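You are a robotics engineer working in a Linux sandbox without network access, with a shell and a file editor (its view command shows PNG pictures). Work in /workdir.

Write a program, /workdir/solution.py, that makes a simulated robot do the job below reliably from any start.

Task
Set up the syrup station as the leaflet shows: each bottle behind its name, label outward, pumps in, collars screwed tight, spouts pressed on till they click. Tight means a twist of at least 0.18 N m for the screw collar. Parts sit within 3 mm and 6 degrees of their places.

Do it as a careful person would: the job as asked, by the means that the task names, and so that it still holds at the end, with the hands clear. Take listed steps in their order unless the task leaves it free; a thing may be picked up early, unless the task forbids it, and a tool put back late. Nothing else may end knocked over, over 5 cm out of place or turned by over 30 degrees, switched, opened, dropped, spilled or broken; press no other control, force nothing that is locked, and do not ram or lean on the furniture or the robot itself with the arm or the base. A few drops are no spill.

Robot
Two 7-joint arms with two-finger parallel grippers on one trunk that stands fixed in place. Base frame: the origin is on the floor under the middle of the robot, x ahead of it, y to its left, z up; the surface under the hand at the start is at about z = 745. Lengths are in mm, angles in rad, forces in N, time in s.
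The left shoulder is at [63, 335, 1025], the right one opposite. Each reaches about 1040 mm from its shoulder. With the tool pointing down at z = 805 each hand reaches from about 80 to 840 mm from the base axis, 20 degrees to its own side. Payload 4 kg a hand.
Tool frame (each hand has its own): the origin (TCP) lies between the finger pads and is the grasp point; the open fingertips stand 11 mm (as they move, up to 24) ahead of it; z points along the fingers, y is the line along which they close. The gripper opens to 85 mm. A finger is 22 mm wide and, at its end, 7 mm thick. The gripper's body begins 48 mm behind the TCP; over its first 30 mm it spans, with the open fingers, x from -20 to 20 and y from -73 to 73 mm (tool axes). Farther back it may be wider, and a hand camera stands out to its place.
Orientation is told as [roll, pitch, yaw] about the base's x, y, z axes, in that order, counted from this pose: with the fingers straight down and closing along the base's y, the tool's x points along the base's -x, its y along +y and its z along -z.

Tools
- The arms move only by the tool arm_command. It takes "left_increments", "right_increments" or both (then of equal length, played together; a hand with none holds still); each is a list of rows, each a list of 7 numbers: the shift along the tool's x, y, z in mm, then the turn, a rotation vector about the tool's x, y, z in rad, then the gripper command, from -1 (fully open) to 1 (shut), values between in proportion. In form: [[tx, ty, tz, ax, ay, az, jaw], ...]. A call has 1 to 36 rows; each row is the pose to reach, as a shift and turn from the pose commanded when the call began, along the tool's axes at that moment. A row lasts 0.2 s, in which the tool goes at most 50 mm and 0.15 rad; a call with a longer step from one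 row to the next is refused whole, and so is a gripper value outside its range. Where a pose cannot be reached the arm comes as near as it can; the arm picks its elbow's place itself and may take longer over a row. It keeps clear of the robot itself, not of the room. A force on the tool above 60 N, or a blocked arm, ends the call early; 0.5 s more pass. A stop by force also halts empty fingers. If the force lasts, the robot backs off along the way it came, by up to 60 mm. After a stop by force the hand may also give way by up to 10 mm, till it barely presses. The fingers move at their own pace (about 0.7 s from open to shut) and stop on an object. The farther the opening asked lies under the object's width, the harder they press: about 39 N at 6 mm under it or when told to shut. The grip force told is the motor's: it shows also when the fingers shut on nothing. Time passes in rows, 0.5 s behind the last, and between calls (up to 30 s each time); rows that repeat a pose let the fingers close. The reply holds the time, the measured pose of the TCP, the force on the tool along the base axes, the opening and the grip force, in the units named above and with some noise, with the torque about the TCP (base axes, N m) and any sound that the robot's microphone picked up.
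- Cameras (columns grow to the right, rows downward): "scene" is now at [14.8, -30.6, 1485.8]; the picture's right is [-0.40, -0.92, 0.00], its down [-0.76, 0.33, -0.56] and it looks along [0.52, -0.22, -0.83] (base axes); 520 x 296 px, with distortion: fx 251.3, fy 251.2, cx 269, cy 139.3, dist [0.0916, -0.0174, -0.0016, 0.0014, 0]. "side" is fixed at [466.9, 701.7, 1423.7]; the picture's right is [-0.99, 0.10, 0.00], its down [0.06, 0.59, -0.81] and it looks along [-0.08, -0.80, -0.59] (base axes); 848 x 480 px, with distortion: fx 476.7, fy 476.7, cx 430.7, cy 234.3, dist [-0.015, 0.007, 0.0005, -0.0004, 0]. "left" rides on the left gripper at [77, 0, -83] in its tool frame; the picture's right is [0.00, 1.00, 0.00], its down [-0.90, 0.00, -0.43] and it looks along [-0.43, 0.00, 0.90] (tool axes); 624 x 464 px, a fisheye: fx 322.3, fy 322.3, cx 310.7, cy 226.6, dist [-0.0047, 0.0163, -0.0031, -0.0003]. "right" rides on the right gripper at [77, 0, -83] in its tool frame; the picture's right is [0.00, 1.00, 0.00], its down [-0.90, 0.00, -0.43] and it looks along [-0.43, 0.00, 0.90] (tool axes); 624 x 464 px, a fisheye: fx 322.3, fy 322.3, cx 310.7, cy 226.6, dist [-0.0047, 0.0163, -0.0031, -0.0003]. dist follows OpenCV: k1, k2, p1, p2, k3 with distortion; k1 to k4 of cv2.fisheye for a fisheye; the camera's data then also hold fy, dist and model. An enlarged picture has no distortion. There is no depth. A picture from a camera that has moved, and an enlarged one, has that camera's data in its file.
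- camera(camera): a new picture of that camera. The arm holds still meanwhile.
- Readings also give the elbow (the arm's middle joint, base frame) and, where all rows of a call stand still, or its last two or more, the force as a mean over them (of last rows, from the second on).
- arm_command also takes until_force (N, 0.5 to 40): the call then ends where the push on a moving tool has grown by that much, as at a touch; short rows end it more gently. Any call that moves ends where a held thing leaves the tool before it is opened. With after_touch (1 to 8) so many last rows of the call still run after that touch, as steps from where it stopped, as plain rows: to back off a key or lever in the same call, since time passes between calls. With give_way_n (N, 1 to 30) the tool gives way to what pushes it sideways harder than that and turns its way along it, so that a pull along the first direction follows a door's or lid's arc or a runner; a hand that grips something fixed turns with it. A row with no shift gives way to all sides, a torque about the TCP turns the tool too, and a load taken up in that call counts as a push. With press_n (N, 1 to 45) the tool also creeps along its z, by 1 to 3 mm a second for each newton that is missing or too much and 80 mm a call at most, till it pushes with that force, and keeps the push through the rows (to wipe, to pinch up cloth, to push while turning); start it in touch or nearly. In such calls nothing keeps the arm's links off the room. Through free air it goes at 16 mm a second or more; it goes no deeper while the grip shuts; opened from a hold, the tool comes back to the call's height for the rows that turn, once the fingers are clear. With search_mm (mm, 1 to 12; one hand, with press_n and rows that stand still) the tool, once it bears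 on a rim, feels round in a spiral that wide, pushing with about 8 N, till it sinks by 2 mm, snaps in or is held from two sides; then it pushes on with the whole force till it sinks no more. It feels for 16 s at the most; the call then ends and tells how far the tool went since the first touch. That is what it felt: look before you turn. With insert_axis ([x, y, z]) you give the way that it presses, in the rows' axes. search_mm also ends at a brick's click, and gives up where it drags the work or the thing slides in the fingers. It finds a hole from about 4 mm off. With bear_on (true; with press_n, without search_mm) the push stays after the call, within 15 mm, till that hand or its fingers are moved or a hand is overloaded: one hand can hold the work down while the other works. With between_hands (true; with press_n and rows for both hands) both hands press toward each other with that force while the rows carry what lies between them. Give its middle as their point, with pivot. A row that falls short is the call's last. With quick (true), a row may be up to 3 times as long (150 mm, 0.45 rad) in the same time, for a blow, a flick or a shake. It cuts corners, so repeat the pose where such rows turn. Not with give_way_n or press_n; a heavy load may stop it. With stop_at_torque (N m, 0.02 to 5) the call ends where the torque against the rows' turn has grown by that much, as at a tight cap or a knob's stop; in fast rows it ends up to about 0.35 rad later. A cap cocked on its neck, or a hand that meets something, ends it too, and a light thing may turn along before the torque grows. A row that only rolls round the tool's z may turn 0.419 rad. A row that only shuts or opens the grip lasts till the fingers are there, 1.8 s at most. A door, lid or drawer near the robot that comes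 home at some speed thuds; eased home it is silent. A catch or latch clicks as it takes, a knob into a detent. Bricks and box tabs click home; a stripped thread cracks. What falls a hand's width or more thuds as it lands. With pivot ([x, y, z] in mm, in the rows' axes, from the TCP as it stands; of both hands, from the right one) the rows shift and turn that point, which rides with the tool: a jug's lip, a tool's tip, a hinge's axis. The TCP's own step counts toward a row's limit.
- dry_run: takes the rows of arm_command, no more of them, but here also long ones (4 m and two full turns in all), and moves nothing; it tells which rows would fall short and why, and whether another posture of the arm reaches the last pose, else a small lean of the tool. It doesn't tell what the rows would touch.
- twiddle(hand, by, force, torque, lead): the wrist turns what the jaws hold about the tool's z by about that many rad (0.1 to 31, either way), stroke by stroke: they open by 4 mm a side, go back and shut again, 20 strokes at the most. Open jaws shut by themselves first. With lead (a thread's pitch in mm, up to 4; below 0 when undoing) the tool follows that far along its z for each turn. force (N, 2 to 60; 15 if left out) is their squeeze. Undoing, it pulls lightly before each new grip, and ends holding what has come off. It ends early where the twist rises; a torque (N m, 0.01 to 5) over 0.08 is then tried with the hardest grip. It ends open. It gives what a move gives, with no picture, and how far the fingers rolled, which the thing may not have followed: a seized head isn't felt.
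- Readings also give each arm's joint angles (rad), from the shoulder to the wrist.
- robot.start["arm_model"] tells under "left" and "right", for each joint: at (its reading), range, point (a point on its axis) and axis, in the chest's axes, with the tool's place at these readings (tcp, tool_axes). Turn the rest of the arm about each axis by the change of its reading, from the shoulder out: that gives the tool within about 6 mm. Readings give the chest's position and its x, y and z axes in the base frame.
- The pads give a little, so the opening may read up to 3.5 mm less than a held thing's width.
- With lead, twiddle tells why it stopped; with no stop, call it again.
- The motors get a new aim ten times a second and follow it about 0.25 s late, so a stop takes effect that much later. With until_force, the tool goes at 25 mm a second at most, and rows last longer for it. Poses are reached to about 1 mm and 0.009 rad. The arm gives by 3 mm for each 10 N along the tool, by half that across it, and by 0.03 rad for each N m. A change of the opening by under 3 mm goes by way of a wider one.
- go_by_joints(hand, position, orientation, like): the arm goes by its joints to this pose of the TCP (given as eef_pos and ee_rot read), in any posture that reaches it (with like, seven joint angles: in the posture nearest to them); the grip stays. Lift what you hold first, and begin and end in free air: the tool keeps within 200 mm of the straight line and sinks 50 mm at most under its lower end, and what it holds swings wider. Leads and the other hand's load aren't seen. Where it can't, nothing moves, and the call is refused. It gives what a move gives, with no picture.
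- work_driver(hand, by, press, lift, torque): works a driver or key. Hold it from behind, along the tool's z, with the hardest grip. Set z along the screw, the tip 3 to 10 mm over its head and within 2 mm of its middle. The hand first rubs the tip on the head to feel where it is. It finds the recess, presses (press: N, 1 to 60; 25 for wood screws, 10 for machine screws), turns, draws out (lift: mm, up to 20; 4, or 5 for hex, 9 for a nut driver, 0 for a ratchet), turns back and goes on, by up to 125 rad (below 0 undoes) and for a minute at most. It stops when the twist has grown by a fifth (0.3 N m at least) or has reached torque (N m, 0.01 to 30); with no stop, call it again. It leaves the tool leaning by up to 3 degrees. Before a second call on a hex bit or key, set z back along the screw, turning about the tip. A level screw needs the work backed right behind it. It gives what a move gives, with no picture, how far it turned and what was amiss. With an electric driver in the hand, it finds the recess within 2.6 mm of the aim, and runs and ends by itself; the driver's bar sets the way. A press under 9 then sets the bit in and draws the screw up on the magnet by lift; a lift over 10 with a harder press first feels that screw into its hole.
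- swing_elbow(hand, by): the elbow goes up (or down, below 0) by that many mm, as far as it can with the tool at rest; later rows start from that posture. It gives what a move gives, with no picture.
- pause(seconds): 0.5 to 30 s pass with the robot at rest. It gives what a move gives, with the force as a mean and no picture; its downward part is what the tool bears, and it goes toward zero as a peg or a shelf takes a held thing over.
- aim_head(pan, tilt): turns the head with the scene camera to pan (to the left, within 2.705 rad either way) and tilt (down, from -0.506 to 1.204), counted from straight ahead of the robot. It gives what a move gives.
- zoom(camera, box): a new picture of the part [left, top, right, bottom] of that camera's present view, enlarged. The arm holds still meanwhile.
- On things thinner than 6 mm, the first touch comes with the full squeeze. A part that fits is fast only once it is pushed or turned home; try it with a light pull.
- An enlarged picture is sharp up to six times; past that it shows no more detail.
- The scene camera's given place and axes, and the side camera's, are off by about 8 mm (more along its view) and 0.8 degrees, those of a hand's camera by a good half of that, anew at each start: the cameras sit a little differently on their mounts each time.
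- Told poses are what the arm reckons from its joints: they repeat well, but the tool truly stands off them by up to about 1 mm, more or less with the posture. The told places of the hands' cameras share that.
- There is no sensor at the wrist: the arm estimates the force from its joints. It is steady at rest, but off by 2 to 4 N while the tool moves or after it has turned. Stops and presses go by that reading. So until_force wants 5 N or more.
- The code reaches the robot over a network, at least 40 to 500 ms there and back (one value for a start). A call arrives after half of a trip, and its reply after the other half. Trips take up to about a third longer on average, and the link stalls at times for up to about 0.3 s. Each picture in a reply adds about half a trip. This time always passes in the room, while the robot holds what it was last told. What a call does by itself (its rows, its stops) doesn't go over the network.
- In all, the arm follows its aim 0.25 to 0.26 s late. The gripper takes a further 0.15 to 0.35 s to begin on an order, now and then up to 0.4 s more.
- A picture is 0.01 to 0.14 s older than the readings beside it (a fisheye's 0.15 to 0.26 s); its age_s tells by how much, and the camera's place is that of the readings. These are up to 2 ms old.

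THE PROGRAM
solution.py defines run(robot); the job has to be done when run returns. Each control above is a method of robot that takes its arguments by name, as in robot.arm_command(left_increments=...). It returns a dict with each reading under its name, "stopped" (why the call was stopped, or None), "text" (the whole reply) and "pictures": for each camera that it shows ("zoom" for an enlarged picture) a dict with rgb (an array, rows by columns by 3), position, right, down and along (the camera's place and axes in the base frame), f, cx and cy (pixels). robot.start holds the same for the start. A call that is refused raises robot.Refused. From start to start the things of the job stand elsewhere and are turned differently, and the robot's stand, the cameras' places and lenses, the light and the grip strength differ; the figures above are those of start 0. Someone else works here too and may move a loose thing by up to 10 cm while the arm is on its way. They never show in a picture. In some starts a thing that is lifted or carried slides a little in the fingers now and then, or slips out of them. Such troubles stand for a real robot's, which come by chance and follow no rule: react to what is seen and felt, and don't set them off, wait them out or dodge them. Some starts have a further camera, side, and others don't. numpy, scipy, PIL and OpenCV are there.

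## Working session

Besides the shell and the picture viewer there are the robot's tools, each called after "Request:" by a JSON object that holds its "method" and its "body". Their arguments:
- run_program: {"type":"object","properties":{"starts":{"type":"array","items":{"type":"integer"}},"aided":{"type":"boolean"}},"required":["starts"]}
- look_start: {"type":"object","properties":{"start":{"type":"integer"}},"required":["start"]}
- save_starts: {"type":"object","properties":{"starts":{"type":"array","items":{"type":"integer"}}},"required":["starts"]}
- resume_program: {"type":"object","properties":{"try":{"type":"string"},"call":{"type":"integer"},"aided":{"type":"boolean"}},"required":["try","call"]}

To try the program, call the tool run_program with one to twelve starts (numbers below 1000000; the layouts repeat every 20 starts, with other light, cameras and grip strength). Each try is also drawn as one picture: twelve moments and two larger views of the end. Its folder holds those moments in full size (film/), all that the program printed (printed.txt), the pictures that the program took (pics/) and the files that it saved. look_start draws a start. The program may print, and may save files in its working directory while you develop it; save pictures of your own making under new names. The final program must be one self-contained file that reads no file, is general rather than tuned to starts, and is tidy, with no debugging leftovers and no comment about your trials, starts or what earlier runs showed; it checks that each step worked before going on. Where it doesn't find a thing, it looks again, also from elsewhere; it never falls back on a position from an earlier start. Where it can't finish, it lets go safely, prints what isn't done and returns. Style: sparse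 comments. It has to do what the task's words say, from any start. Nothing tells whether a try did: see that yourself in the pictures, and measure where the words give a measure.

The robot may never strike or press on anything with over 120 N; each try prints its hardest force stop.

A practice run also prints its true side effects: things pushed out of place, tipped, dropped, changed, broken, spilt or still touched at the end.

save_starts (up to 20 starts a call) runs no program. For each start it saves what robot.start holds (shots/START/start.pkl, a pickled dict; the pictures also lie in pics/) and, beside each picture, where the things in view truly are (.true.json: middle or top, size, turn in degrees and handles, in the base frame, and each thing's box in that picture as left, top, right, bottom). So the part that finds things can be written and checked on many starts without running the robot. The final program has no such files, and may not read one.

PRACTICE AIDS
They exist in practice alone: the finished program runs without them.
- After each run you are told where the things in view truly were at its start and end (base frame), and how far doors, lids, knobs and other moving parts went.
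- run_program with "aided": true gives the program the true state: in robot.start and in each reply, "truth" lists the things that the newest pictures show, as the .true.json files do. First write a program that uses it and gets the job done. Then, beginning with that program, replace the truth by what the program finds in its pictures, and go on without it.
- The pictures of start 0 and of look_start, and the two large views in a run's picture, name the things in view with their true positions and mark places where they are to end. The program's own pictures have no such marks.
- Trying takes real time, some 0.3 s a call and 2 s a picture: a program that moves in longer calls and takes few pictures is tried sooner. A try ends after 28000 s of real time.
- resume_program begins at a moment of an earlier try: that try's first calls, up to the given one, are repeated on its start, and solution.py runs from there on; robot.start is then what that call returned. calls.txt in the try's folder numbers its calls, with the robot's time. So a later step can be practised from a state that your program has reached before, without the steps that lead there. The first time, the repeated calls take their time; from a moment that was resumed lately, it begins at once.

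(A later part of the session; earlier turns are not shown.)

```bash
cd /workdir && cat src/e_plan.py && sed -n 1,260p src/f_job.py
```

```text
HOVER = 80
SPARE = 12
HEIGHTS = (24, 38, 54, 100, 156, 210, 260)


def route(arm, start, goal, cloud, obstacles, level, loaded):
    """The legs of a clear way, or None. A load is kept low and level, an empty hand high."""
    first, last = arm.yaws(start, goal)
    leans = [complex(*yaw_and_lean(pose)[1]) for pose in (start, goal)]

    def pose_at(corner):
        share = corner[3]
        lean = (1 - share) * leans[0] + share * leans[1] * np.exp(1j * loaded * (first - last))
        lean *= np.exp(1j * loaded * share * (last - first))
        return tool_pose(corner[:3], first + share * (last - first), (lean.real, lean.imag))

    def poses_between(a, b):
        turning = abs(b[3] - a[3]) * (abs(last - first) + abs(leans[1] - leans[0]))
        count = int(max(norm(np.subtract(b, a)) / 14, turning / 0.12)) + 2
        return (pose_at(corner) for corner in np.linspace(a, b, count))

    @lru_cache(None)
    def gaps_at(corner):
        pose = pose_at(corner)
        return obstacles.gaps(apply(pose, cloud)) if corner in ends or arm.strain(pose) < 2.5 else None

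    @lru_cache(None)
    def clear(a, b, least):
        needed = np.minimum(np.minimum(gaps_at(a), gaps_at(b)) - 1.5, 12)
        if a[:2] == b[:2] and a[3] == b[3]:
            needed[needed < -2] = -np.inf  # it is drawn out of a hole
        else:
            needed = np.maximum(needed, least)
        return all(arm.strain(pose) <= worst and (obstacles.gaps(apply(pose, cloud)) >= needed).all()
                   for pose in poses_between(a, b))

    def lifted(pose, height):
        return pose[2, 3] + max(0, level + height - apply(pose, cloud)[:, 2].min())

    ends = (*start[:3, 3], 0), (*goal[:3, 3], 1)
    worst = max(2.5, arm.strain(start))
    out, back = ([(*pose[:2, 3], lifted(pose, height), share) for height in HEIGHTS]
                 for share, pose in enumerate((start, goal)))
    weights = [1 + height / 70 if loaded else 1 if height > 200 else 12 - height / 30 for height in HEIGHTS]
    ways = [(weight * norm(np.subtract(a, b)[:2]) + a[2] + b[2], (a, b)) for weight, a, b in zip(weights, out, back)]
    for via in grid(45, 225, 360) + (start + goal)[:2, 3] / 2:
        lengths = norm(via - start[:2, 3]), norm(via - goal[:2, 3])
        ways += [(u * lengths[0] + w * lengths[1] + 2 * max(a[2], b[2]) + 120, (a, (*via, *a[2:]), (*via, *b[2:]), b))
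                 for u, a in zip(weights, out) for w, b in zip(weights, back)]
    ways.sort()
    for least in (11, 2):
        for _, middle in ways:
            if all(gaps_at(corner) is not None and (gaps_at(corner) >= least).all() for corner in middle):
                legs = [(a, b) for a, b in zip((ends[0], *middle), (*middle, ends[1])) if a != b]
                if all(clear(a, b, least) for a, b in legs):
                    return [list(poses_between(a, b)) for a, b in legs]
    return None


@lru_cache
def holds(kind, spare):
    """The ways to hold a part, as (cost, its pose in the tool's frame, width). Spare ones do not serve to fit it."""
    def hold(axis, way, pitch, depth, width):
        tool = axis @ turn(z=np.radians(way)) @ turn(y=pitch) @ pose_of(0, DOWNWARD)
        return inverse(tool @ shift(z=depth - finger_reach(width))), width

    found, pitches = [], np.radians(range(-170, 181, 10))
    for way, pitch, depth in itertools.product(kind.grip_ways, pitches, kind.grip_depths):
        height = kind.grip_floor + depth * abs(np.cos(pitch)) + 11 * abs(np.sin(pitch))
        cost = 0.15 * (kind.grip_depths[0] - depth) + (kind is SPOUT) * 0.5 * abs(np.sin(np.radians(way)))
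        found.append((cost, *hold(shift(z=height), way, pitch, depth, kind.width)))
    for (axis, width), way, pitch in itertools.product(kind.spare_grips * spare, range(0, 360, 15), pitches):
        pose, _ = hold(axis, way, pitch, 4, width)
        if Obstacles([(inverse(pose), hand_solids(width))]).gaps(kind.skin).min() > -0.5:
            found.append((0.5, pose, width))
    return found


def effort(arm, tool, width, lift, obstacles):
    """How awkward it is to grip or let go at a pose; infinite if it cannot be done."""
    strain = max(arm.strain(pose, 12) for pose in (tool, shift(z=lift) @ tool, tool @ shift(z=-HOVER)))
    if strain > 2:
        return np.inf
    gaps = obstacles.FAR
    stages = [(tool @ shift(z=-back), width + SPARE) for back in (0, 12, 30, 55, HOVER)]
    for pose, gap in stages + [(shift(z=z) @ tool, width) for z in (0, lift)]:
        gaps = np.minimum(gaps, obstacles.gaps(apply(pose, hand_skin(gap, 8))))
        if gaps.min() < 1:
            return np.inf
    return strain + 0.1 * np.maximum(8 - np.sort(gaps), 0) @ np.r_[0.5, np.ones(len(gaps) - 1)]


def draw_of(kind, pose):
    """How far a thing must rise from where it rests to be free."""
    if kind in BOTTLES or kind is PUMP and tilt_of(pose) < 0.3:
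        return kind.plunge
    return 6 if kind is COLLAR else 20


def spun(kind, goals):
    """The goals, for a round part in every turn about its axis."""
    return [(cost, goal @ turn(z=spin)) for cost, goal in goals
            for spin in ([0] if kind.symmetry else np.radians(range(0, 360, 15)))]


def grasps(arms, thing, goals, spare, obstacles, dislike):
    """Yields (arm, hold, width, goal) for taking a thing to one of the goals, the easiest first."""
    kind, order, queue, known = thing.kind, itertools.count(), [], {}
    costs, goals = map(np.array, zip(*spun(kind, goals)))
    costs = costs + 0.05 * norm((goals - thing.pose)[:, :3, 0])

    def leaning(poses, hold, most):
        slant = np.arccos(np.clip(-poses[..., 2, :3] @ hold[2, :3], -1, 1))
        return np.where(slant < most, slant + 2 * slant ** 2, np.inf)

    def push(cost, *entry):
        if cost < np.inf:
            heapq.heappush(queue, (cost, next(order), *entry))

    for (cost, hold, width), arm in itertools.product(holds(kind, spare), arms):
        cost += leaning(thing.pose, hold, 1.3) + min(costs + leaning(goals, hold, 1.8))
        push(cost + dislike(arm, thing.pose @ inverse(hold)), "pick", arm, hold, width, None)
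    while queue:
        cost, _, stage, arm, hold, width, goal = heapq.heappop(queue)
        if stage == "pick":
            cost += effort(arm, thing.pose @ inverse(hold), width, draw_of(kind, thing.pose), obstacles)
            placing = costs + leaning(goals, hold, 1.8)
            for more, goal in zip(placing - min(placing), goals):
                push(cost + more, "place", arm, hold, width, goal)
        elif stage == "place":
            place = goal @ inverse(hold)
            key = arm, width, place.round(2).tobytes()
            if key not in known:
                known[key] = effort(arm, place, width, draw_of(kind, goal) if spare else kind.plunge, obstacles)
            push(cost + known[key], "ready", arm, hold, width, goal)
        else:
            yield arm, hold, width, goal


SURE_TWIST = 0.18 + 0.03  # what is asked, and a margin for the noise of the reading
THREAD_PITCH, THREAD_LENGTH, STROKE = 3.0, 6.8, 3.75
ROLLS = (2.4, 0.9, 3.9)


class Job:
    def __init__(self, robot):
        self.link = Link(robot)
        self.arms = [Arm(self.link, side) for side in ("left", "right")]
        self.arms[1].other, self.arms[0].other = self.arms
        self.arm = self.scene = self.names = self.head_view = self.head_caddy = None
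        self.load = self.hold = self.held_gap = None
        self.last_seen, self.tried_grips, self.vain_hunts = {}, [], 0

    # Getting about

    def travel(self, arm, goal, by_joints=False):
        obstacles, level = (self.scene.obstacles(), self.scene.level) if self.scene else (Obstacles([]), TABLE_GUESS)
        skin = hand_skin(round(arm.opening), 14)
        legs = route(arm, arm.aim, goal, skin, obstacles, level, False)
        if legs is None:
            raise Setback(f"there is no clear way for the {arm.side} hand")
        stops = [arm.aim] + [leg[-1] for leg in legs]
        if aloft := [k for k, pose in enumerate(stops) if apply(pose, skin)[:, 2].min() > level + 205]:
            k = aloft[0 if by_joints else -1]
            arm.move(*legs[:k])
            legs = [] if by_joints and arm.unwind(goal) else legs[k:]
            if abs(arm.reading("joint angles")[2]) > 0.4:
                arm.unwind(arm.aim)
        arm.move(*legs)

    def way(self, arm, start, goal, load, hold, width):
        """The legs by which to carry a load, or None. A tight spot is left backwards, as the hand came in."""
        cloud = np.vstack([hand_skin(round(width), 14), apply(hold, load.kind.skin)])
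        onward = goal @ inverse(hold), cloud, self.scene.obstacles(load), self.scene.level, True
        if (legs := route(arm, start, *onward)) is not None:
            return legs
        out = [shift(z=draw_of(load.kind, start @ hold)) @ start @ shift(z=-back) for back in (0, HOVER)]
        return (legs := route(arm, out[-1], *onward)) and [out, *legs]

    def park(self, arm):
        if norm(arm.aim[:3, 3] - arm.rest) > 10:
            self.travel(arm, tool_pose(arm.rest, 1.6), by_joints=True)

    def use(self, arm):
        if self.arm not in (None, arm):
            self.park(self.arm)
        self.arm = arm
        if arm.caddy is not None:
            self.scene.rebase(arm.caddy)

    def nearer_arm(self, point):
        ready = [arm for arm in self.arms if arm.caddy is not None]
        return min(ready, key=lambda arm: max(norm((point - arm.shoulder)[:2]), 600) - (arm is self.arm))

    def stand_over(self, target, distance, roll, lean=0.0):
        """Brings the hand's camera to look at a target from above everything; tells whether it could."""
        arm, obstacles = self.arm, self.scene.obstacles()
        bearing = heading(target - arm.shoulder)
        for more, back in itertools.product(np.arange(0, 0.9, 0.05), (0, 25, 50)):
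            tilt = (lean + more) * np.array([np.sin(bearing), -np.cos(bearing)])
            pose = arm.viewpoint(target, distance + back, bearing + roll, tilt)
            skin = apply(pose, hand_skin(85, 14))
            if arm.strain(pose) < 0.8 and skin[:, 2].min() > self.scene.level + 180 and obstacles.gaps(skin).min() > 15:
                self.travel(arm, pose)
                arm.grip(85)
                return True
        return False

    # Looking

    def find_station(self):
        for arm in self.arms:
            self.park(arm)
        for pan, tilt in ((0, 0.95), (-0.3, 0.85), (0.3, 0.85), (0, 1.15), (-0.7, 0.9), (0.7, 0.9), (0, 0.6)):
            self.link.call("aim_head", pan=pan, tilt=tilt)
            self.head_view = View(self.link.call("camera", camera="scene")["pictures"]["scene"])
            if found := find_station(self.head_view):
                view = self.look_from_head(apply(found[0], grid(50, *found[1] / 2 + 90, 0)))
                found = find_station(view) or found
                self.head_caddy = spot_caddy(view, found[2])
                if self.head_caddy is not None and (names := read_plates(view, self.head_caddy)):
                    self.scene, self.names = Scene(*found), names
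                    return
        raise Setback("the caddy and its names were not found")

    def look_from_head(self, points):
        reply = self.link.call("zoom", camera="scene", box=self.head_view.box_around(points))
        return View(reply["pictures"]["zoom"], white=self.head_view.white)

    def calibrate(self, arm):
        """Learns from the caddy how a hand's camera sits, and where the caddy is for that arm."""
        self.use(arm)
        scene, sightings, whites, wide = self.scene, [], [], []
        stands = ((0.8, 0.5, 300), (2.4, 0.0, 260), (4.0, 0.25, 260), (3.2, 0.1, 280), (1.6, 0.3, 280), (0.8, 0.1, 260))
        for roll, lean, distance in stands:
            if len(sightings) < 3 and self.stand_over(apply(scene.caddy, 36 * UP), distance, roll, lean):
                view = arm.look(around(apply(scene.caddy, CADDY_TOP[0].corners), 32))
                wide.append(arm.look())
                if (seen := spot_caddy(view, scene.caddy)) is not None:
                    sightings.append((matches(CADDY_TOP[:1], seen, view, 1.0), view))
                    metal = apply(seen, list(itertools.product((-33, 0, 33), (-113, -40, 40, 113), [36])))
                    whites.append(unit(np.median(sample(view.rgb, view.project(metal)[None])[0], axis=0)))
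        if len(sightings) < 3:
            raise Setback(f"the {arm.side} hand's camera did not find the caddy")
        arm.lens.white = np.mean(whites, axis=0) / np.mean(whites)
        caddy, arm.fix = calibrate(sightings, scene.caddy, arm.mount, 10)
        scene.rebase(caddy)
        for view in wide:
            view.pose, view.white = view.told @ arm.fix, arm.lens.white
        scene.update(wide, BOTTLES + [PUMP], 0.6)
        arm.caddy, arm.fix = calibrate(sightings, shift(z=self.touch_caddy()) @ caddy, arm.mount, 0.2)
        scene.rebase(arm.caddy)
        self.hunt([PUMP])

    def touch_caddy(self):
        """How much higher than thought the caddy's top is felt."""
        arm, obstacles = self.arm, self.scene.obstacles()
        poses = [self.scene.caddy @ tool_pose([0, y, 36 + finger_reach(0)], yaw)
                 for y in (-40, 40) for yaw in np.radians(range(0, 360, 45))]
        touch = min(poses, key=lambda pose: effort(arm, shift(z=4) @ pose, 0, 20, obstacles)
                    + 0.1 * norm((pose - arm.aim)[:3, 0]) + 0.001 * arm.posture(pose)[0])
        arm.grip(0)
        self.travel(arm, shift(z=20) @ touch)
        arm.feel(shift(z=-8) @ touch, 7, stride=2.0)
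        felt = arm.pose[2, 3] - touch[2, 3]
        arm.move(shift(z=30) @ touch)
        if abs(felt) > 6:
            raise Setback("the caddy was not felt where it was seen")
        return felt

    def hunt(self, kinds):
        """Looks over the board, from several sides, till no thing of these kinds is missing."""
        scene, sides = self.scene, (-1, 1, 0) if kinds[0] in BOTTLES else (1, -1, 0)
        middle = apply(turn(z=2.4 * self.vain_hunts), [60 * bool(self.vain_hunts), 0, 20])
        middle[2] += 0.6 * RACK_HEIGHT * (PUMP in kinds and len(scene.rack_holes) < PUMP.count)
        centres = [self.last_seen[kind] for kind in kinds if kind in self.last_seen and scene.missing(kind)]
        centres += [apply(scene.board, middle + [0, side * 0.62 * scene.half[1], 0]) for side in sides]
        for centre in centres:
            views = []
            for roll in ROLLS:
                if not any(scene.missing(kind) for kind in kinds):
                    return
                self.use(self.nearer_arm(centre))
                if self.stand_over(centre, 320, roll):
                    views.append(self.arm.look(around(centre, 250)))
                    scene.update(views, KINDS, 0.5 + 0.1 * bool(self.last_seen))
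            for kind in filter(scene.missing, kinds):
                scene.find_seated(kind, views)
                if scene.missing(kind) and len(views) > 1:
                    scene.find_fallen(kind, views, centre)
        self.vain_hunts += 1

    def relocate(self, thing, reach=12):
        """Looks closely at a thing; tells whether it is still there."""
        views = self.scene.screened([self.arm.look(around(apply(thing.pose, thing.kind.skin), 6 + reach))], thing)
        score, pose = fit_near(thing.kind, thing.pose, views, reach)
        if score > 0.5:
            thing.label_known &= apart(pose, thing.pose) < 7
            thing.pose = pose
            if thing.kind is COLLAR and thing.pocket is None and shows_mouth(pose, views):
                thing.pose = pose @ shift(z=18) @ turn(x=PI)
                raise Setback("the collar stands upside down")
        return score > 0.5

    def lose(self, thing):
        if thing in self.scene.things:
            self.scene.things.remove(thing)
        self.last_seen[thing.kind] = np.r_[thing.pose[:2, 3], self.scene.level + 20]

    def faces_front(self, thing):
        return abs(heading((inverse(self.scene.caddy) @ thing.pose)[:3, 0])) < np.radians(4.5)

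    def read_label(self, bottle):
        """Turns a bottle's frame so that x points to its label."""
        unseen = np.ones(4, bool)
        self.use(self.nearer_arm(bottle.mark))
        arm, rolls = self.arm, list(np.arange(0.5, 4.9, 0.4))
        bearing = heading(bottle.mark - arm.shoulder)

        def target(roll):
            return bottle.mark - 65 * np.array([np.cos(bearing + roll), np.sin(bearing + roll), 0])

        def promise(roll):
            eye = apply(arm.viewpoint(target(roll), 220, bearing + roll), arm.mount[:3, 3])
            x, y, _ = unit(eye - bottle.mark) @ bottle.pose[:3, :3]
            return ramp(np.array([x, y, -x, -y]), 0.25, 0.35) @ unseen - 0.1 * abs(roll - arm.posture(arm.aim)[2])

        for _ in range(5):
            roll = max(rolls, key=promise)
            rolls.remove(roll)
            if not self.stand_over(target(roll), 220, roll):
                continue
            view, = self.scene.screened([arm.look(around(apply(bottle.pose, bottle.kind.skin), 20))], bottle)
            score, pose = fit_near(bottle.kind, bottle.pose, [view])
            if score < 0.45 or apart(pose, bottle.pose) > 9:
                break
            bottle.pose = pose
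            amounts = print_on_faces(pose, view)
            unseen &= np.isnan(amounts)
            labelled = np.nan_to_num(amounts) > PRINTED
            if labelled.any() or unseen.sum() == 1:
                face = np.nanargmax(amounts) if labelled.any() else unseen.argmax()
                bottle.pose, bottle.label_known = pose @ turn(z=face * PI / 2), True
                return
        self.lose(bottle)
        raise Setback(f"the label of the {bottle.kind.name} was not seen")

    def inspect(self, things):
        """With the hands clear, looks whether labels or nozzles face the front; in doubt, from near by."""
        scene = self.scene
        if things[0].kind is SPOUT and self.link.clicks < 3:
            for thing in things:
                thing.pocket = None
            raise Setback("one was heard to come loose")
        self.park(self.arm)
        poses = [self.head_caddy @ inverse(scene.caddy) @ thing.pose for thing in things]
        view = self.look_from_head(around([apply(pose, t.kind.skin) for pose, t in zip(poses, things)], 25))
        for thing, pose in zip(things, poses):
            score, pose = fit_near(thing.kind, pose, [view.behind([(self.head_caddy, CADDY)])])
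            if thing.kind is SPOUT:
                sure = score > 0.5 and pose[:3, 0] @ self.head_caddy[:3, 0] > np.cos(np.radians(4.5))
            else:
                sure = print_on_faces(pose, view)[0] > PRINTED
            if not sure:
                self.check_fitted(thing, afresh=True)
            thing.proven = True

    def check_fitted(self, thing, afresh=False):
        seen = not afresh and self.relocate(thing, 5)
        for roll in ROLLS:
            if not seen:
                self.use(self.nearer_arm(thing.mark))
                seen = self.stand_over(thing.mark, 200, roll) and self.relocate(thing, 5)
        if not seen:
            self.lose(thing)
            raise Setback(f"the {thing.kind.name} is not seen in its place")
        if afresh and thing.kind in BOTTLES:
            self.read_label(thing)
        if thing.kind.symmetry and not self.faces_front(thing):
            thing.pocket = None
            raise Setback(f"the {thing.kind.name} does not face the front")

    # Handling

    def dislike(self, arm, pick):
        failures = sum(np.exp(-((pick - tool)[:3, :3] ** 2).sum() / 0.3) for tool in self.tried_grips
                       if apart(pick, tool) < 30)
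        return 2 * failures + (0.05 * norm((pick - arm.aim)[:3, 0]) if arm is self.arm else 0.5)

    def plan(self, thing, goals, spare=False):
        """(arm, hold, width, goal in the caddy's frame) for the easiest move to one of the goals, or None."""
        options = grasps(self.arms, thing, goals, spare, self.scene.obstacles(thing), self.dislike) if goals else []
        for arm, hold, width, goal in itertools.islice(options, 6):
            above = shift(z=draw_of(thing.kind, goal) if spare else thing.kind.plunge) @ goal
            if self.way(arm, thing.pose @ inverse(hold), above, thing, hold, width):
                return arm, hold, width, inverse(self.scene.caddy) @ goal
        return None
```

```bash
cd /workdir && sed -n 261,520p src/f_job.py; cat src/dev.py src/x_nook.py; ls runs | tail -12
```

```text
    def take(self, thing, arm, hold, width):
        kind = thing.kind
        self.use(arm)
        arm.grip(min(arm.opening, width + SPARE))
        self.tried_grips.append(thing.pose @ inverse(hold))
        self.travel(arm, thing.pose @ inverse(hold) @ shift(z=-HOVER))
        arm.grip(width + SPARE)
        self.scene.update([arm.look()], KINDS, 0.62)
        if thing not in self.scene.things or not self.relocate(thing):
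            self.lose(thing)
            raise Setback(f"the {kind.name} is no longer where it was")
        if kind in BOTTLES and (not thing.label_known or any(map(self.scene.missing, BOTTLES))):
            raise Setback("a bottle has been moved")
        pick = thing.pose @ inverse(hold)
        if self.scene.obstacles(thing).gaps(apply(pick, hand_skin(width + SPARE, 8))).min() < 0:
            raise Setback(f"there is no room for the fingers beside the {kind.name}")
        arm.feel(pick, 12)
        if apart(arm.pose, pick) < 3:
            arm.grip(0)
        if arm.opening > 0 or abs(arm.gap - width) > 3:
            self.let_go(width)
            self.lose(thing)
            raise Setback(f"the fingers did not close on the {kind.name}")
        self.load, self.hold, self.held_gap = thing, inverse(arm.pose) @ thing.pose, arm.gap
        if kind is SPOUT and thing.pose[2, 3] > self.scene.level + 150:  # a twist frees it; a pull would lift the bottle
            arm.move(thing.pose @ turn(z=0.2) @ inverse(self.hold), arm.aim)

    def let_go(self, width):
        arm = self.arm
        arm.grip(min(85, max(width + SPARE, arm.gap + 6 * (arm.opening == 0))))
        self.load = None
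        arm.move(arm.aim @ shift(z=-HOVER), stride=25)

    def check_load(self):
        """Looks how the load sits in the fingers; tells how far it has slid."""
        arm, kind, before = self.arm, self.load.kind, self.hold
        self.load.pose = arm.pose @ before
        if arm.gap < self.held_gap - 3:
            arm.play([arm.aim] * 3)
        if arm.gap < 3:
            raise Setback(f"the {kind.name} slipped out")
        guess = before
        if arm.gap < self.held_gap - 3:  # it has slid down to a thinner part
            guess = before @ shift(z=kind.grip_floor + 10 - kind.skin[:, 2].max())
        skin = apply(arm.pose @ guess, kind.skin)
        view = arm.look(around(skin, 12))
        if view.behind([(self.scene.caddy, self.scene.rack())]).sees(skin).sum() < 0.6 * view.sees(skin).sum():
            return 0
        score, hold = fit_held(kind, arm.pose, arm.gap, guess, view)
        if score < 0.4 or apply(hold, kind.skin)[:, 2].min() > finger_reach(arm.gap) - 4:
            raise Setback(f"the {kind.name} sits badly in the fingers")
        self.hold, self.held_gap, self.load.pose = hold, arm.gap, arm.pose @ hold
        return norm(apply(hold, kind.skin) - apply(before, kind.skin)).max()

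    def carry(self, goal):
        arm = self.arm
        for _ in range(5):
            legs = self.way(arm, arm.aim, goal, self.load, self.hold, self.held_gap)
            if legs is None:
                break
            for leg in legs:
                arm.move(leg, stride=24)
                arm.raise_elbow()
                if self.check_load() > 4:
                    break
            else:
                return
        raise Setback(f"the {self.load.kind.name} could not be carried to its place")

    def insert(self, seat, pocket):
        """Lowers the load onto its seat, feeling about for the way in, and lets go."""
        arm, thing, kind = self.arm, self.load, self.load.kind
        base = self.scene.fitted(BOTTLES if kind is PUMP else [PUMP], pocket)
        if base:
            self.relocate(base, 5)
            seat = pose_of([*base.pose[:2, 3], seat[2, 3]], seat[:3, :3])
        step = 2.0 if kind in BOTTLES else 1.3
        tries = [0j] + [k * step * np.exp(2.4j * n) for k in (1, 2) for n in range(1, 5 * k + 1)]
        for aside in tries:
            goal = shift(aside.real, aside.imag) @ seat @ inverse(self.hold)
            arm.move(shift(z=arm.aim[2, 3] - goal[2, 3]) @ goal, stride=10)
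            clicks = self.link.clicks
            arm.feel(shift(z=-7) @ goal, 12 if kind in (COLLAR, SPOUT) else 8, stride=3 if aside else 5)
            high = arm.pose[2, 3] - goal[2, 3]
            if abs(arm.gap - self.held_gap) > 3:
                self.let_go(self.held_gap)
                self.lose(thing)
                raise Setback(f"the {kind.name} slipped")
            if self.link.clicks > clicks if kind is SPOUT else high < (3 if kind is COLLAR else 6):
                break
            arm.move(shift(z=max(high + 6, 16 * (kind is SPOUT))) @ goal, stride=10)
            self.check_load()
        else:
            raise Setback(f"the {kind.name} did not go into its place")
        thing.pose, thing.pocket, thing.proven = seat, pocket, False
        self.let_go(self.held_gap)

    def put_down(self, rest=None):
        """Sets the load down in the open or, failing that, where it is."""
        arm, thing = self.arm, self.load
        if rest is None and abs(arm.gap - self.held_gap) < 3:
            obstacles, least = self.scene.obstacles(thing), np.inf
            for cost, pose in spun(thing.kind, self.scene.rests(thing)):
                cost += effort(arm, pose @ inverse(self.hold), round(arm.gap), 20, obstacles)
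                if cost < least:
                    least, rest = cost, pose
        if rest is not None:
            with suppress(Setback):
                self.carry(shift(z=draw_of(thing.kind, rest)) @ rest)
        if arm.gap > 3:
            lowest = apply(arm.aim @ self.hold, thing.kind.skin)[:, 2].min()
            arm.feel(shift(z=self.scene.level - 2 - lowest) @ arm.aim, 6)
        thing.pose = arm.pose @ self.hold
        self.lose(thing)
        self.let_go(self.held_gap)

    def relay(self, thing, seat):
        """Moves a thing that cannot go straight to its seat into the open, better turned; tells whether it could."""
        rests, pose = [], thing.pose
        for cost, thing.pose in self.scene.rests(thing):
            if tilt_of(thing.pose) > 1 and self.plan(thing, [(0, seat)]):
                rests.append((2, thing.pose))
            elif thing.kind is not PUMP:
                rests.append((cost, thing.pose))
        thing.pose = pose
        if plan := self.plan(thing, rests, spare=True):
            self.take(thing, *plan[:3])
            self.put_down(self.scene.caddy @ plan[3])
        return plan is not None

    def install(self, wanted):
        """Fits one of the wanted (kind, pocket)."""
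        scene = self.scene
        self.hunt(list(dict(wanted)))
        pairs = [(thing, pocket) for kind, pocket in wanted for thing in scene.loose(kind) if scene.free(pocket, thing)]
        if wanted[0][0] not in BOTTLES:
            pairs.sort(key=lambda pair: apart(pair[0].pose, scene.caddy) - 1000 * tilt_of(pair[0].pose))
        for thing, pocket in pairs:
            if thing.kind in BOTTLES and not thing.label_known:
                self.read_label(thing)
            if plan := self.plan(thing, [(0, scene.seat(thing.kind, pocket))]):
                self.take(thing, *plan[:3])
                self.carry(shift(z=thing.kind.plunge) @ scene.caddy @ plan[3])
                self.insert(scene.caddy @ plan[3], pocket)
                self.check_fitted(thing)
                return
        if not any(self.relay(thing, scene.seat(thing.kind, pocket)) for thing, pocket in dict(pairs).items()):
            for thing in dict(pairs):
                self.lose(thing)
            raise Impasse("it cannot be reached" if pairs else "it was not found")

    # Screwing

    def collar_depth(self, collar):
        """Looks how far a collar is down its thread."""
        views = self.scene.screened([self.arm.look(around(collar.mark, 35))], collar)
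        poses = [shift(z=z) @ collar.pose for z in range(-8, 13, 2)]
        found = search(COLLAR.solids, COLLAR.tint, poses, grid(0.7, 4, 4, 0), views, 0.6)
        score, pose = best_fit(COLLAR.solids, found[:3], views, ANYHOW[:3])
        if score < 0.45:
            raise Setback("the collar is not seen on its bottle")
        collar.pose = pose
        return self.scene.level + COLLAR.seat - pose[2, 3]

    def roll(self, angle, sink, step):
        shares = np.linspace(0, 1, int(abs(angle) / step) + 2)[1:]
        rows = [self.arm.aim @ shift(z=share * sink) @ turn(z=share * angle) for share in shares]
        if trouble := self.arm.play(rows + rows[-1:]):
            raise Setback(f"the {self.arm.side} wrist was stopped: {trouble}")

    def stroke(self, angle, sink):
        """Grips the collar, turns it and opens; gives the twist that it bore."""
        arm = self.arm
        arm.grip(0)
        if abs(arm.gap - COLLAR.width) > 3:
            raise Setback("the fingers did not close on the collar")
        if arm.reading("grip_force") > 36:  # the pads are to slip before the thread could strip
            arm.grip(COLLAR.width - 8)
        self.roll(angle, sink, 0.22)
        borne = arm.reading("ft_torque")[2]
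        arm.grip(COLLAR.width + SPARE)
        return borne - arm.reading("ft_torque")[2]

    def screw(self, collar):
        self.use(self.nearer_arm(collar.mark))
        arm, proofs = self.arm, []

        def stance(lift):
            height = lift + 1.5 + finger_reach(COLLAR.width)
            return tool_pose(collar.pose[:3, 3] + height * UP, heading(collar.mark - arm.shoulder) + 0.6 + STROKE)

        arm.grip(COLLAR.width + SPARE)
        self.travel(arm, stance(60))
        to_go = max(0, THREAD_LENGTH - self.collar_depth(collar))
        arm.feel(stance(0), 12)
        try:
            for count in range(12):
                angle = STROKE if to_go > 0 else 2.4 - 0.09 * count
                sink = min(to_go, THREAD_PITCH * angle / (2 * PI))
                twist = self.stroke(angle, sink)
                to_go -= sink
                if to_go <= 0 and twist > SURE_TWIST:
                    proofs.append(twist)
                if len(proofs) == 2:
                    break
                self.roll(-angle, 0, 0.3)
        finally:
            self.let_go(COLLAR.width)
        if self.collar_depth(collar) < THREAD_LENGTH - 2 or len(proofs) < 2:
            raise Setback("it is not tight yet")
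        print(f"The {self.names[collar.pocket].name}'s collar bore {np.mean(proofs):.2f} N m.")
        collar.proven = True

    # The job

    def steps_left(self):
        """What is still to do, in the leaflet's order, as (words, action)."""
        if self.scene is None:
            return [("set up the station", self.find_station)]
        steps = [(f"measure the caddy with the {arm.side} hand", partial(self.calibrate, arm))
                 for arm in self.arms[::-1] if arm.caddy is None]
        for kinds in (self.names, [PUMP] * 3, [COLLAR] * 3, [SPOUT] * 3):
            parts = [self.scene.fitted(kinds, k) for k in range(3)]
            names = [f"the {kind.name}" + (kind is not bottle) * f" of the {bottle.name}"
                     for kind, bottle in zip(kinds, self.names)]
            wanted = [(kinds[k], k) for k in ((2, 1, 0) if kinds is self.names else (0, 1, 2)) if not parts[k]]
            steps += [(f"fit {names[k]}", partial(self.install, wanted)) for _, k in wanted]
            unproven = [k for k in (2, 1, 0) if not (parts[k] and parts[k].proven)]
            if COLLAR in kinds:
                steps += [(f"tighten {names[k]}", partial(self.screw, parts[k])) for k in unproven]
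            elif PUMP not in kinds and unproven:
                steps.append((f"check the {'spouts' if SPOUT in kinds else 'labels'}", partial(self.inspect, parts)))
        return steps

    def attempt(self, words, action):
        """Tells how much patience the attempt has cost."""
        try:
            action()
        except (Setback, self.link.robot.Refused) as trouble:
            print(f"Could not {words}: {trouble}.")
            return getattr(trouble, "weight", 1)
        return 1

    def work(self):
        spent = Counter()
        while (steps := self.steps_left()) and spent[steps[0][0]] < 10:
            spent[steps[0][0]] += self.attempt(*steps[0])
            if self.load:
                self.attempt(f"put the {self.load.kind.name} down", self.put_down)
        if self.arm and not self.load:
            self.attempt("draw the hand back", partial(self.park, self.arm))
        return [words for words, _ in steps]


def run(robot):
    left = Job(robot).work()
    print("Not done: " + "; ".join(left) + "." if left else "The syrup station is set up.")


import os, pickle, time, builtins, traceback
np.set_printoptions(suppress=True, precision=2, linewidth=200)
def log(*a):
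    builtins.print(*a, file=open('log.txt', 'a'))
class Tap:
    def __init__(s, robot):
        s._r = robot; s.start = dict(robot.start); s.Refused = robot.Refused; s.n = 0; s.last = robot.start; s.truth = None
        if 'arm_model' not in s.start: s.start['arm_model'] = pickle.load(open('/workdir/shots/0/start.pkl', 'rb'))['arm_model']
        os.makedirs('rec', exist_ok=True); s.tag = ''
    def __getattr__(s, name):
        def f(**k):
            r = getattr(s._r, name)(**k); s.n += 1
            if 'left_eef_pos' in r: s.last = r
            if r.get('pictures'):
                (c, p), = r['pictures'].items()
                s.truth = r.get('truth')
                q = dict(p); q['rgb'] = cv2.imencode('.png', np.asarray(p['rgb'])[:, :, ::-1])[1]
                pickle.dump(dict(pic=q, cam=k['camera'], truth=r.get('truth'), tag=s.tag, state={a: b for a, b in s.last.items() if a.startswith(('left_', 'right_'))}), open('rec/%03d.pkl' % s.n, 'wb'))
            side = 'left' if 'left_increments' in k or k.get('hand') == 'left' or k.get('camera') == 'left' else 'right'
            extra = [l[:160] for l in r['text'].split('\n') if not l.startswith(('time', 'left_', 'right_', 'chest', 'head', 'pictures', 'left joints', 'right joints', 'taken')) and 'cy of its own' not in l]
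            opts = {a: b for a, b in k.items() if not a.endswith('increments')}
            g = lambda n: s.last[side + '_' + n]
            builtins.print(s.n, name, side[0], 't', s.last['time'], opts or '', *(() if name in ('camera', 'zoom', 'dry_run') else ('p', g('eef_pos'), 'r', g('ee_rot'), 'F', g('ft_force'), 'Tz', g('ft_torque')[2], 'gap', g('finger_gap'), g('grip_force'), 'el', g('elbow'), 'q', g('joint angles')[2:6], 'q7', g('joint angles')[6])), extra or '', file=open('calls.log', 'a'))
            return r
        return f
TAP = None
def _true(kind, pose):
    if not TAP.truth: return ''
    mid = {'pump': [0, 0, -38], 'collar': [0, 0, 9], 'spout': [14.7, 0, 11]}.get(kind.name, [0, 0, 65])
    T = [t for t in TAP.truth if (t['name'] == 'syrup pump' if kind is PUMP else kind.name[:4] in t['name'])]
    if not T: return ''
    c = apply(pose, mid); t = min(T, key=lambda t: norm(c - t['centre']))
    return 'err %s yaw %.1f tilt %s' % (np.round(c - t['centre'], 1), np.degrees(wrap(heading(pose[:3, 0]) - np.radians(t['yaw'] - 90))) * bool(kind.symmetry), t['tilt'])
def _short(a):
    if isinstance(a, Thing): return a.kind.name[:4] + str(a.pose[:3, 3].round())
    if isinstance(a, Kind): return a.name[:4]
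    if isinstance(a, Arm): return a.side[0]
    if isinstance(a, np.ndarray) and a.shape == (4, 4): return str(a[:3, 3].round(1)) + '/%.0f' % np.degrees(tilt_of(a))
    if isinstance(a, (list, tuple)): return '(' + ' '.join(map(_short, a)) + ')'
    if isinstance(a, (float, np.floating)): return '%.2f' % a
    return str(a)
def _wrap(name):
    f = getattr(Job, name)
    def g(self, *a, **k):
        old, TAP.tag = TAP.tag, name; t = time.process_time(); n = TAP.n
        try: r = f(self, *a, **k)
        except Setback as e: log('#%d-%d t%.0f' % (n, TAP.n, TAP.last['time']), name, _short(a), 'SETBACK', e); raise
        finally: TAP.tag = old
        log('#%d-%d t%.0f' % (n, TAP.n, TAP.last['time']), name, _short(a), '' if r is None else '-> ' + _short(r), 'cpu %.1f' % (time.process_time() - t))
        if name in ('install', 'screw', 'calibrate'): _save(self)
        return r
    setattr(Job, name, g)
def _save(job):
    sc = job.scene
    pickle.dump(dict(arms=[(a.fix, a.caddy, a.lens.white, a.opening, a.aim) for a in job.arms], arm=job.arms.index(job.arm), names=[KINDS.index(k) for k in job.names],
                     scene=(sc.board, sc.half * 2, sc.caddy), holes=sc.rack_holes, pegs=sc.pegs, head=job.head_caddy, clicks=job.link.clicks, things=[(KINDS.index(t.kind), t.pose, t.pocket, t.label_known, t.proven) for t in sc.things], time=TAP.last['time']), open('rec/state_%03d.st' % TAP.n, 'wb'))
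def _restore(job, path):
    d = pickle.load(open(path, 'rb'))
    for a, s in zip(job.arms, d['arms']): a.fix, a.caddy, a.lens.white, a.opening, a.aim = s
    job.arm = job.arms[d['arm']]; job.names = [KINDS[k] for k in d['names']]; job.scene = Scene(*d['scene']); job.scene.rack_holes = d['holes']
    job.scene.pegs = d.get('pegs', [np.array([115, y, 0]) for y in (170, 238, 306)]); job.head_caddy = d.get('head', job.scene.caddy); job.head_view = View(job.link.call('camera', camera='scene')['pictures']['scene'])
    job.link.clicks = sum(KINDS[t[0]] is SPOUT and t[2] is not None for t in d['things'])
    for k, p, pk, l, ti in d['things']:
        job.scene.things.append(Thing(KINDS[k], p, pk, l, ti))
for _n in 'find_station calibrate touch_caddy hunt read_label plan take carry insert put_down install collar_depth stroke screw inspect relay survey'.split():
    if hasattr(Job, _n): _wrap(_n)
_fit_near, _fit_held, _run, _add = fit_near, fit_held, run, Scene.add
def fit_near(kind, pose, views, *a):
    s, p = _fit_near(kind, pose, views, *a); log('     near#%d' % TAP.n, kind.name[:4], '%.2f' % s, 'moved', (p - pose)[:3, 3].round(1), _true(kind, p)); return s, p
def fit_held(kind, tool, gap, hold, view):
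    s, h = _fit_held(kind, tool, gap, hold, view)
    log('     held#%d' % TAP.n, kind.name[:4], '%.2f' % s, h[:3, 3].round(1), 'd', (h - hold)[:3, 3].round(1), np.degrees(step_of(h @ inverse(hold))[3:]).round(1), _true(kind, tool @ h)); return s, h
def _add2(self, kind, pose):
    r = _add(self, kind, pose)
    if r: log('     found#%d' % TAP.n, kind.name[:4], _short(pose), _true(kind, pose))
    return r
Scene.add = _add2
_fit_fallen, _pof = fit_fallen, print_on_faces
def fit_fallen(kind, place, views):
    s, p = _fit_fallen(kind, place, views); log('     fallen#%d' % TAP.n, kind.name[:4], '%.2f' % s, _short(p), _true(kind, p)); return s, p
def print_on_faces(pose, view):
    a = _pof(pose, view); log('     print#%d' % TAP.n, TAP.tag, a.round(3).tolist()); return a
def run(robot):
    global TAP
    TAP = Tap(robot); log(os.getcwd())
    try: globals().get('dev_run', _run)(TAP)
    except Exception: log(traceback.format_exc()); print('CRASH', traceback.format_exc()[-300:])
    import resource
    log('END t', TAP.last['time'], 'calls', TAP.n, 'cpu', time.process_time(), 'MB', resource.getrusage(0).ru_maxrss // 1024)
def print(*a):
    log('PRINT', *a)
    if not a[0].startswith('Could') and 'bore' not in a[0]: builtins.print(' '.join(a)[:300 if a[0] == 'CRASH' else 70])
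CELLS = [(-20, 202), (-50, 250), (5, 150), (-31, 295), (-43, 220), (17, 150), (-7, 315)]
_install, _ins = Job.install, Job.insert
def _place(self):
    sc = self.scene; self.hunt([COLLAR]); th = sc.loose(COLLAR)[0]; home = th.pose
    while CELLS:
        cell = CELLS.pop(0); th.pose = sc.caddy @ shift(*cell, 0); target = inverse(sc.caddy) @ th.pose
        pl = self.plan(th, [(0, home)]); th.pose = home
        if not pl: log('CELL', cell, 'no plan'); continue
        arm, hold, w, g = pl; log('CELL', cell); th.pose = sc.caddy @ g
        self.take(th, arm, hold, w); pick = sc.caddy @ target @ inverse(hold)
        legs = self.way(arm, pick, shift(z=82) @ th.pose, th, hold, w)
        arm.move(*[leg[::-1] for leg in legs[::-1][:-1]], [shift(z=max(0, pick[2, 3] + 5 - p[2, 3])) @ p for p in legs[0][::-1]], stride=24)
        arm.feel(shift(z=-2) @ pick, 6); th.pose = arm.pose @ self.hold; self.let_go(w); self.lose(th)
        self.last_seen[COLLAR] = apply(sc.caddy, [45, 238, 20]); self.tried_grips = []; log('PLACED', cell)
        return
def _install2(self, wanted):
    if wanted == [(COLLAR, 2)] and getattr(self, 'again', True): self.again = False; _place(self)
    return _install(self, wanted)
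def _ins2(self, seat, pocket):
    if self.load.kind is COLLAR and pocket == 2 and CELLS:
        self.again = True; e = Setback('test: next cell'); e.weight = 0; raise e
    return _ins(self, seat, pocket)
Job.install, Job.insert = _install2, _ins2
def dev_run(tap):
    job = Job(tap); sl = job.steps_left; job.steps_left = lambda: [s for s in sl() if 'tighten' not in s[0] and 'spout' not in s[0]]
    print('LEFT ' + str(job.work()))
027_start131
027_start132
027_start133
027_start134
027_start135
027_start136
028_start112
028_start115
028_start116
028_start120
028_start121
028_start123
```

```bash
cd /workdir && ./mk dev src/x_nook.py && df -h /workdir | tail -1
```

```text
1690 core.py
/dev/vda        252G   11G   71G  14% /
```

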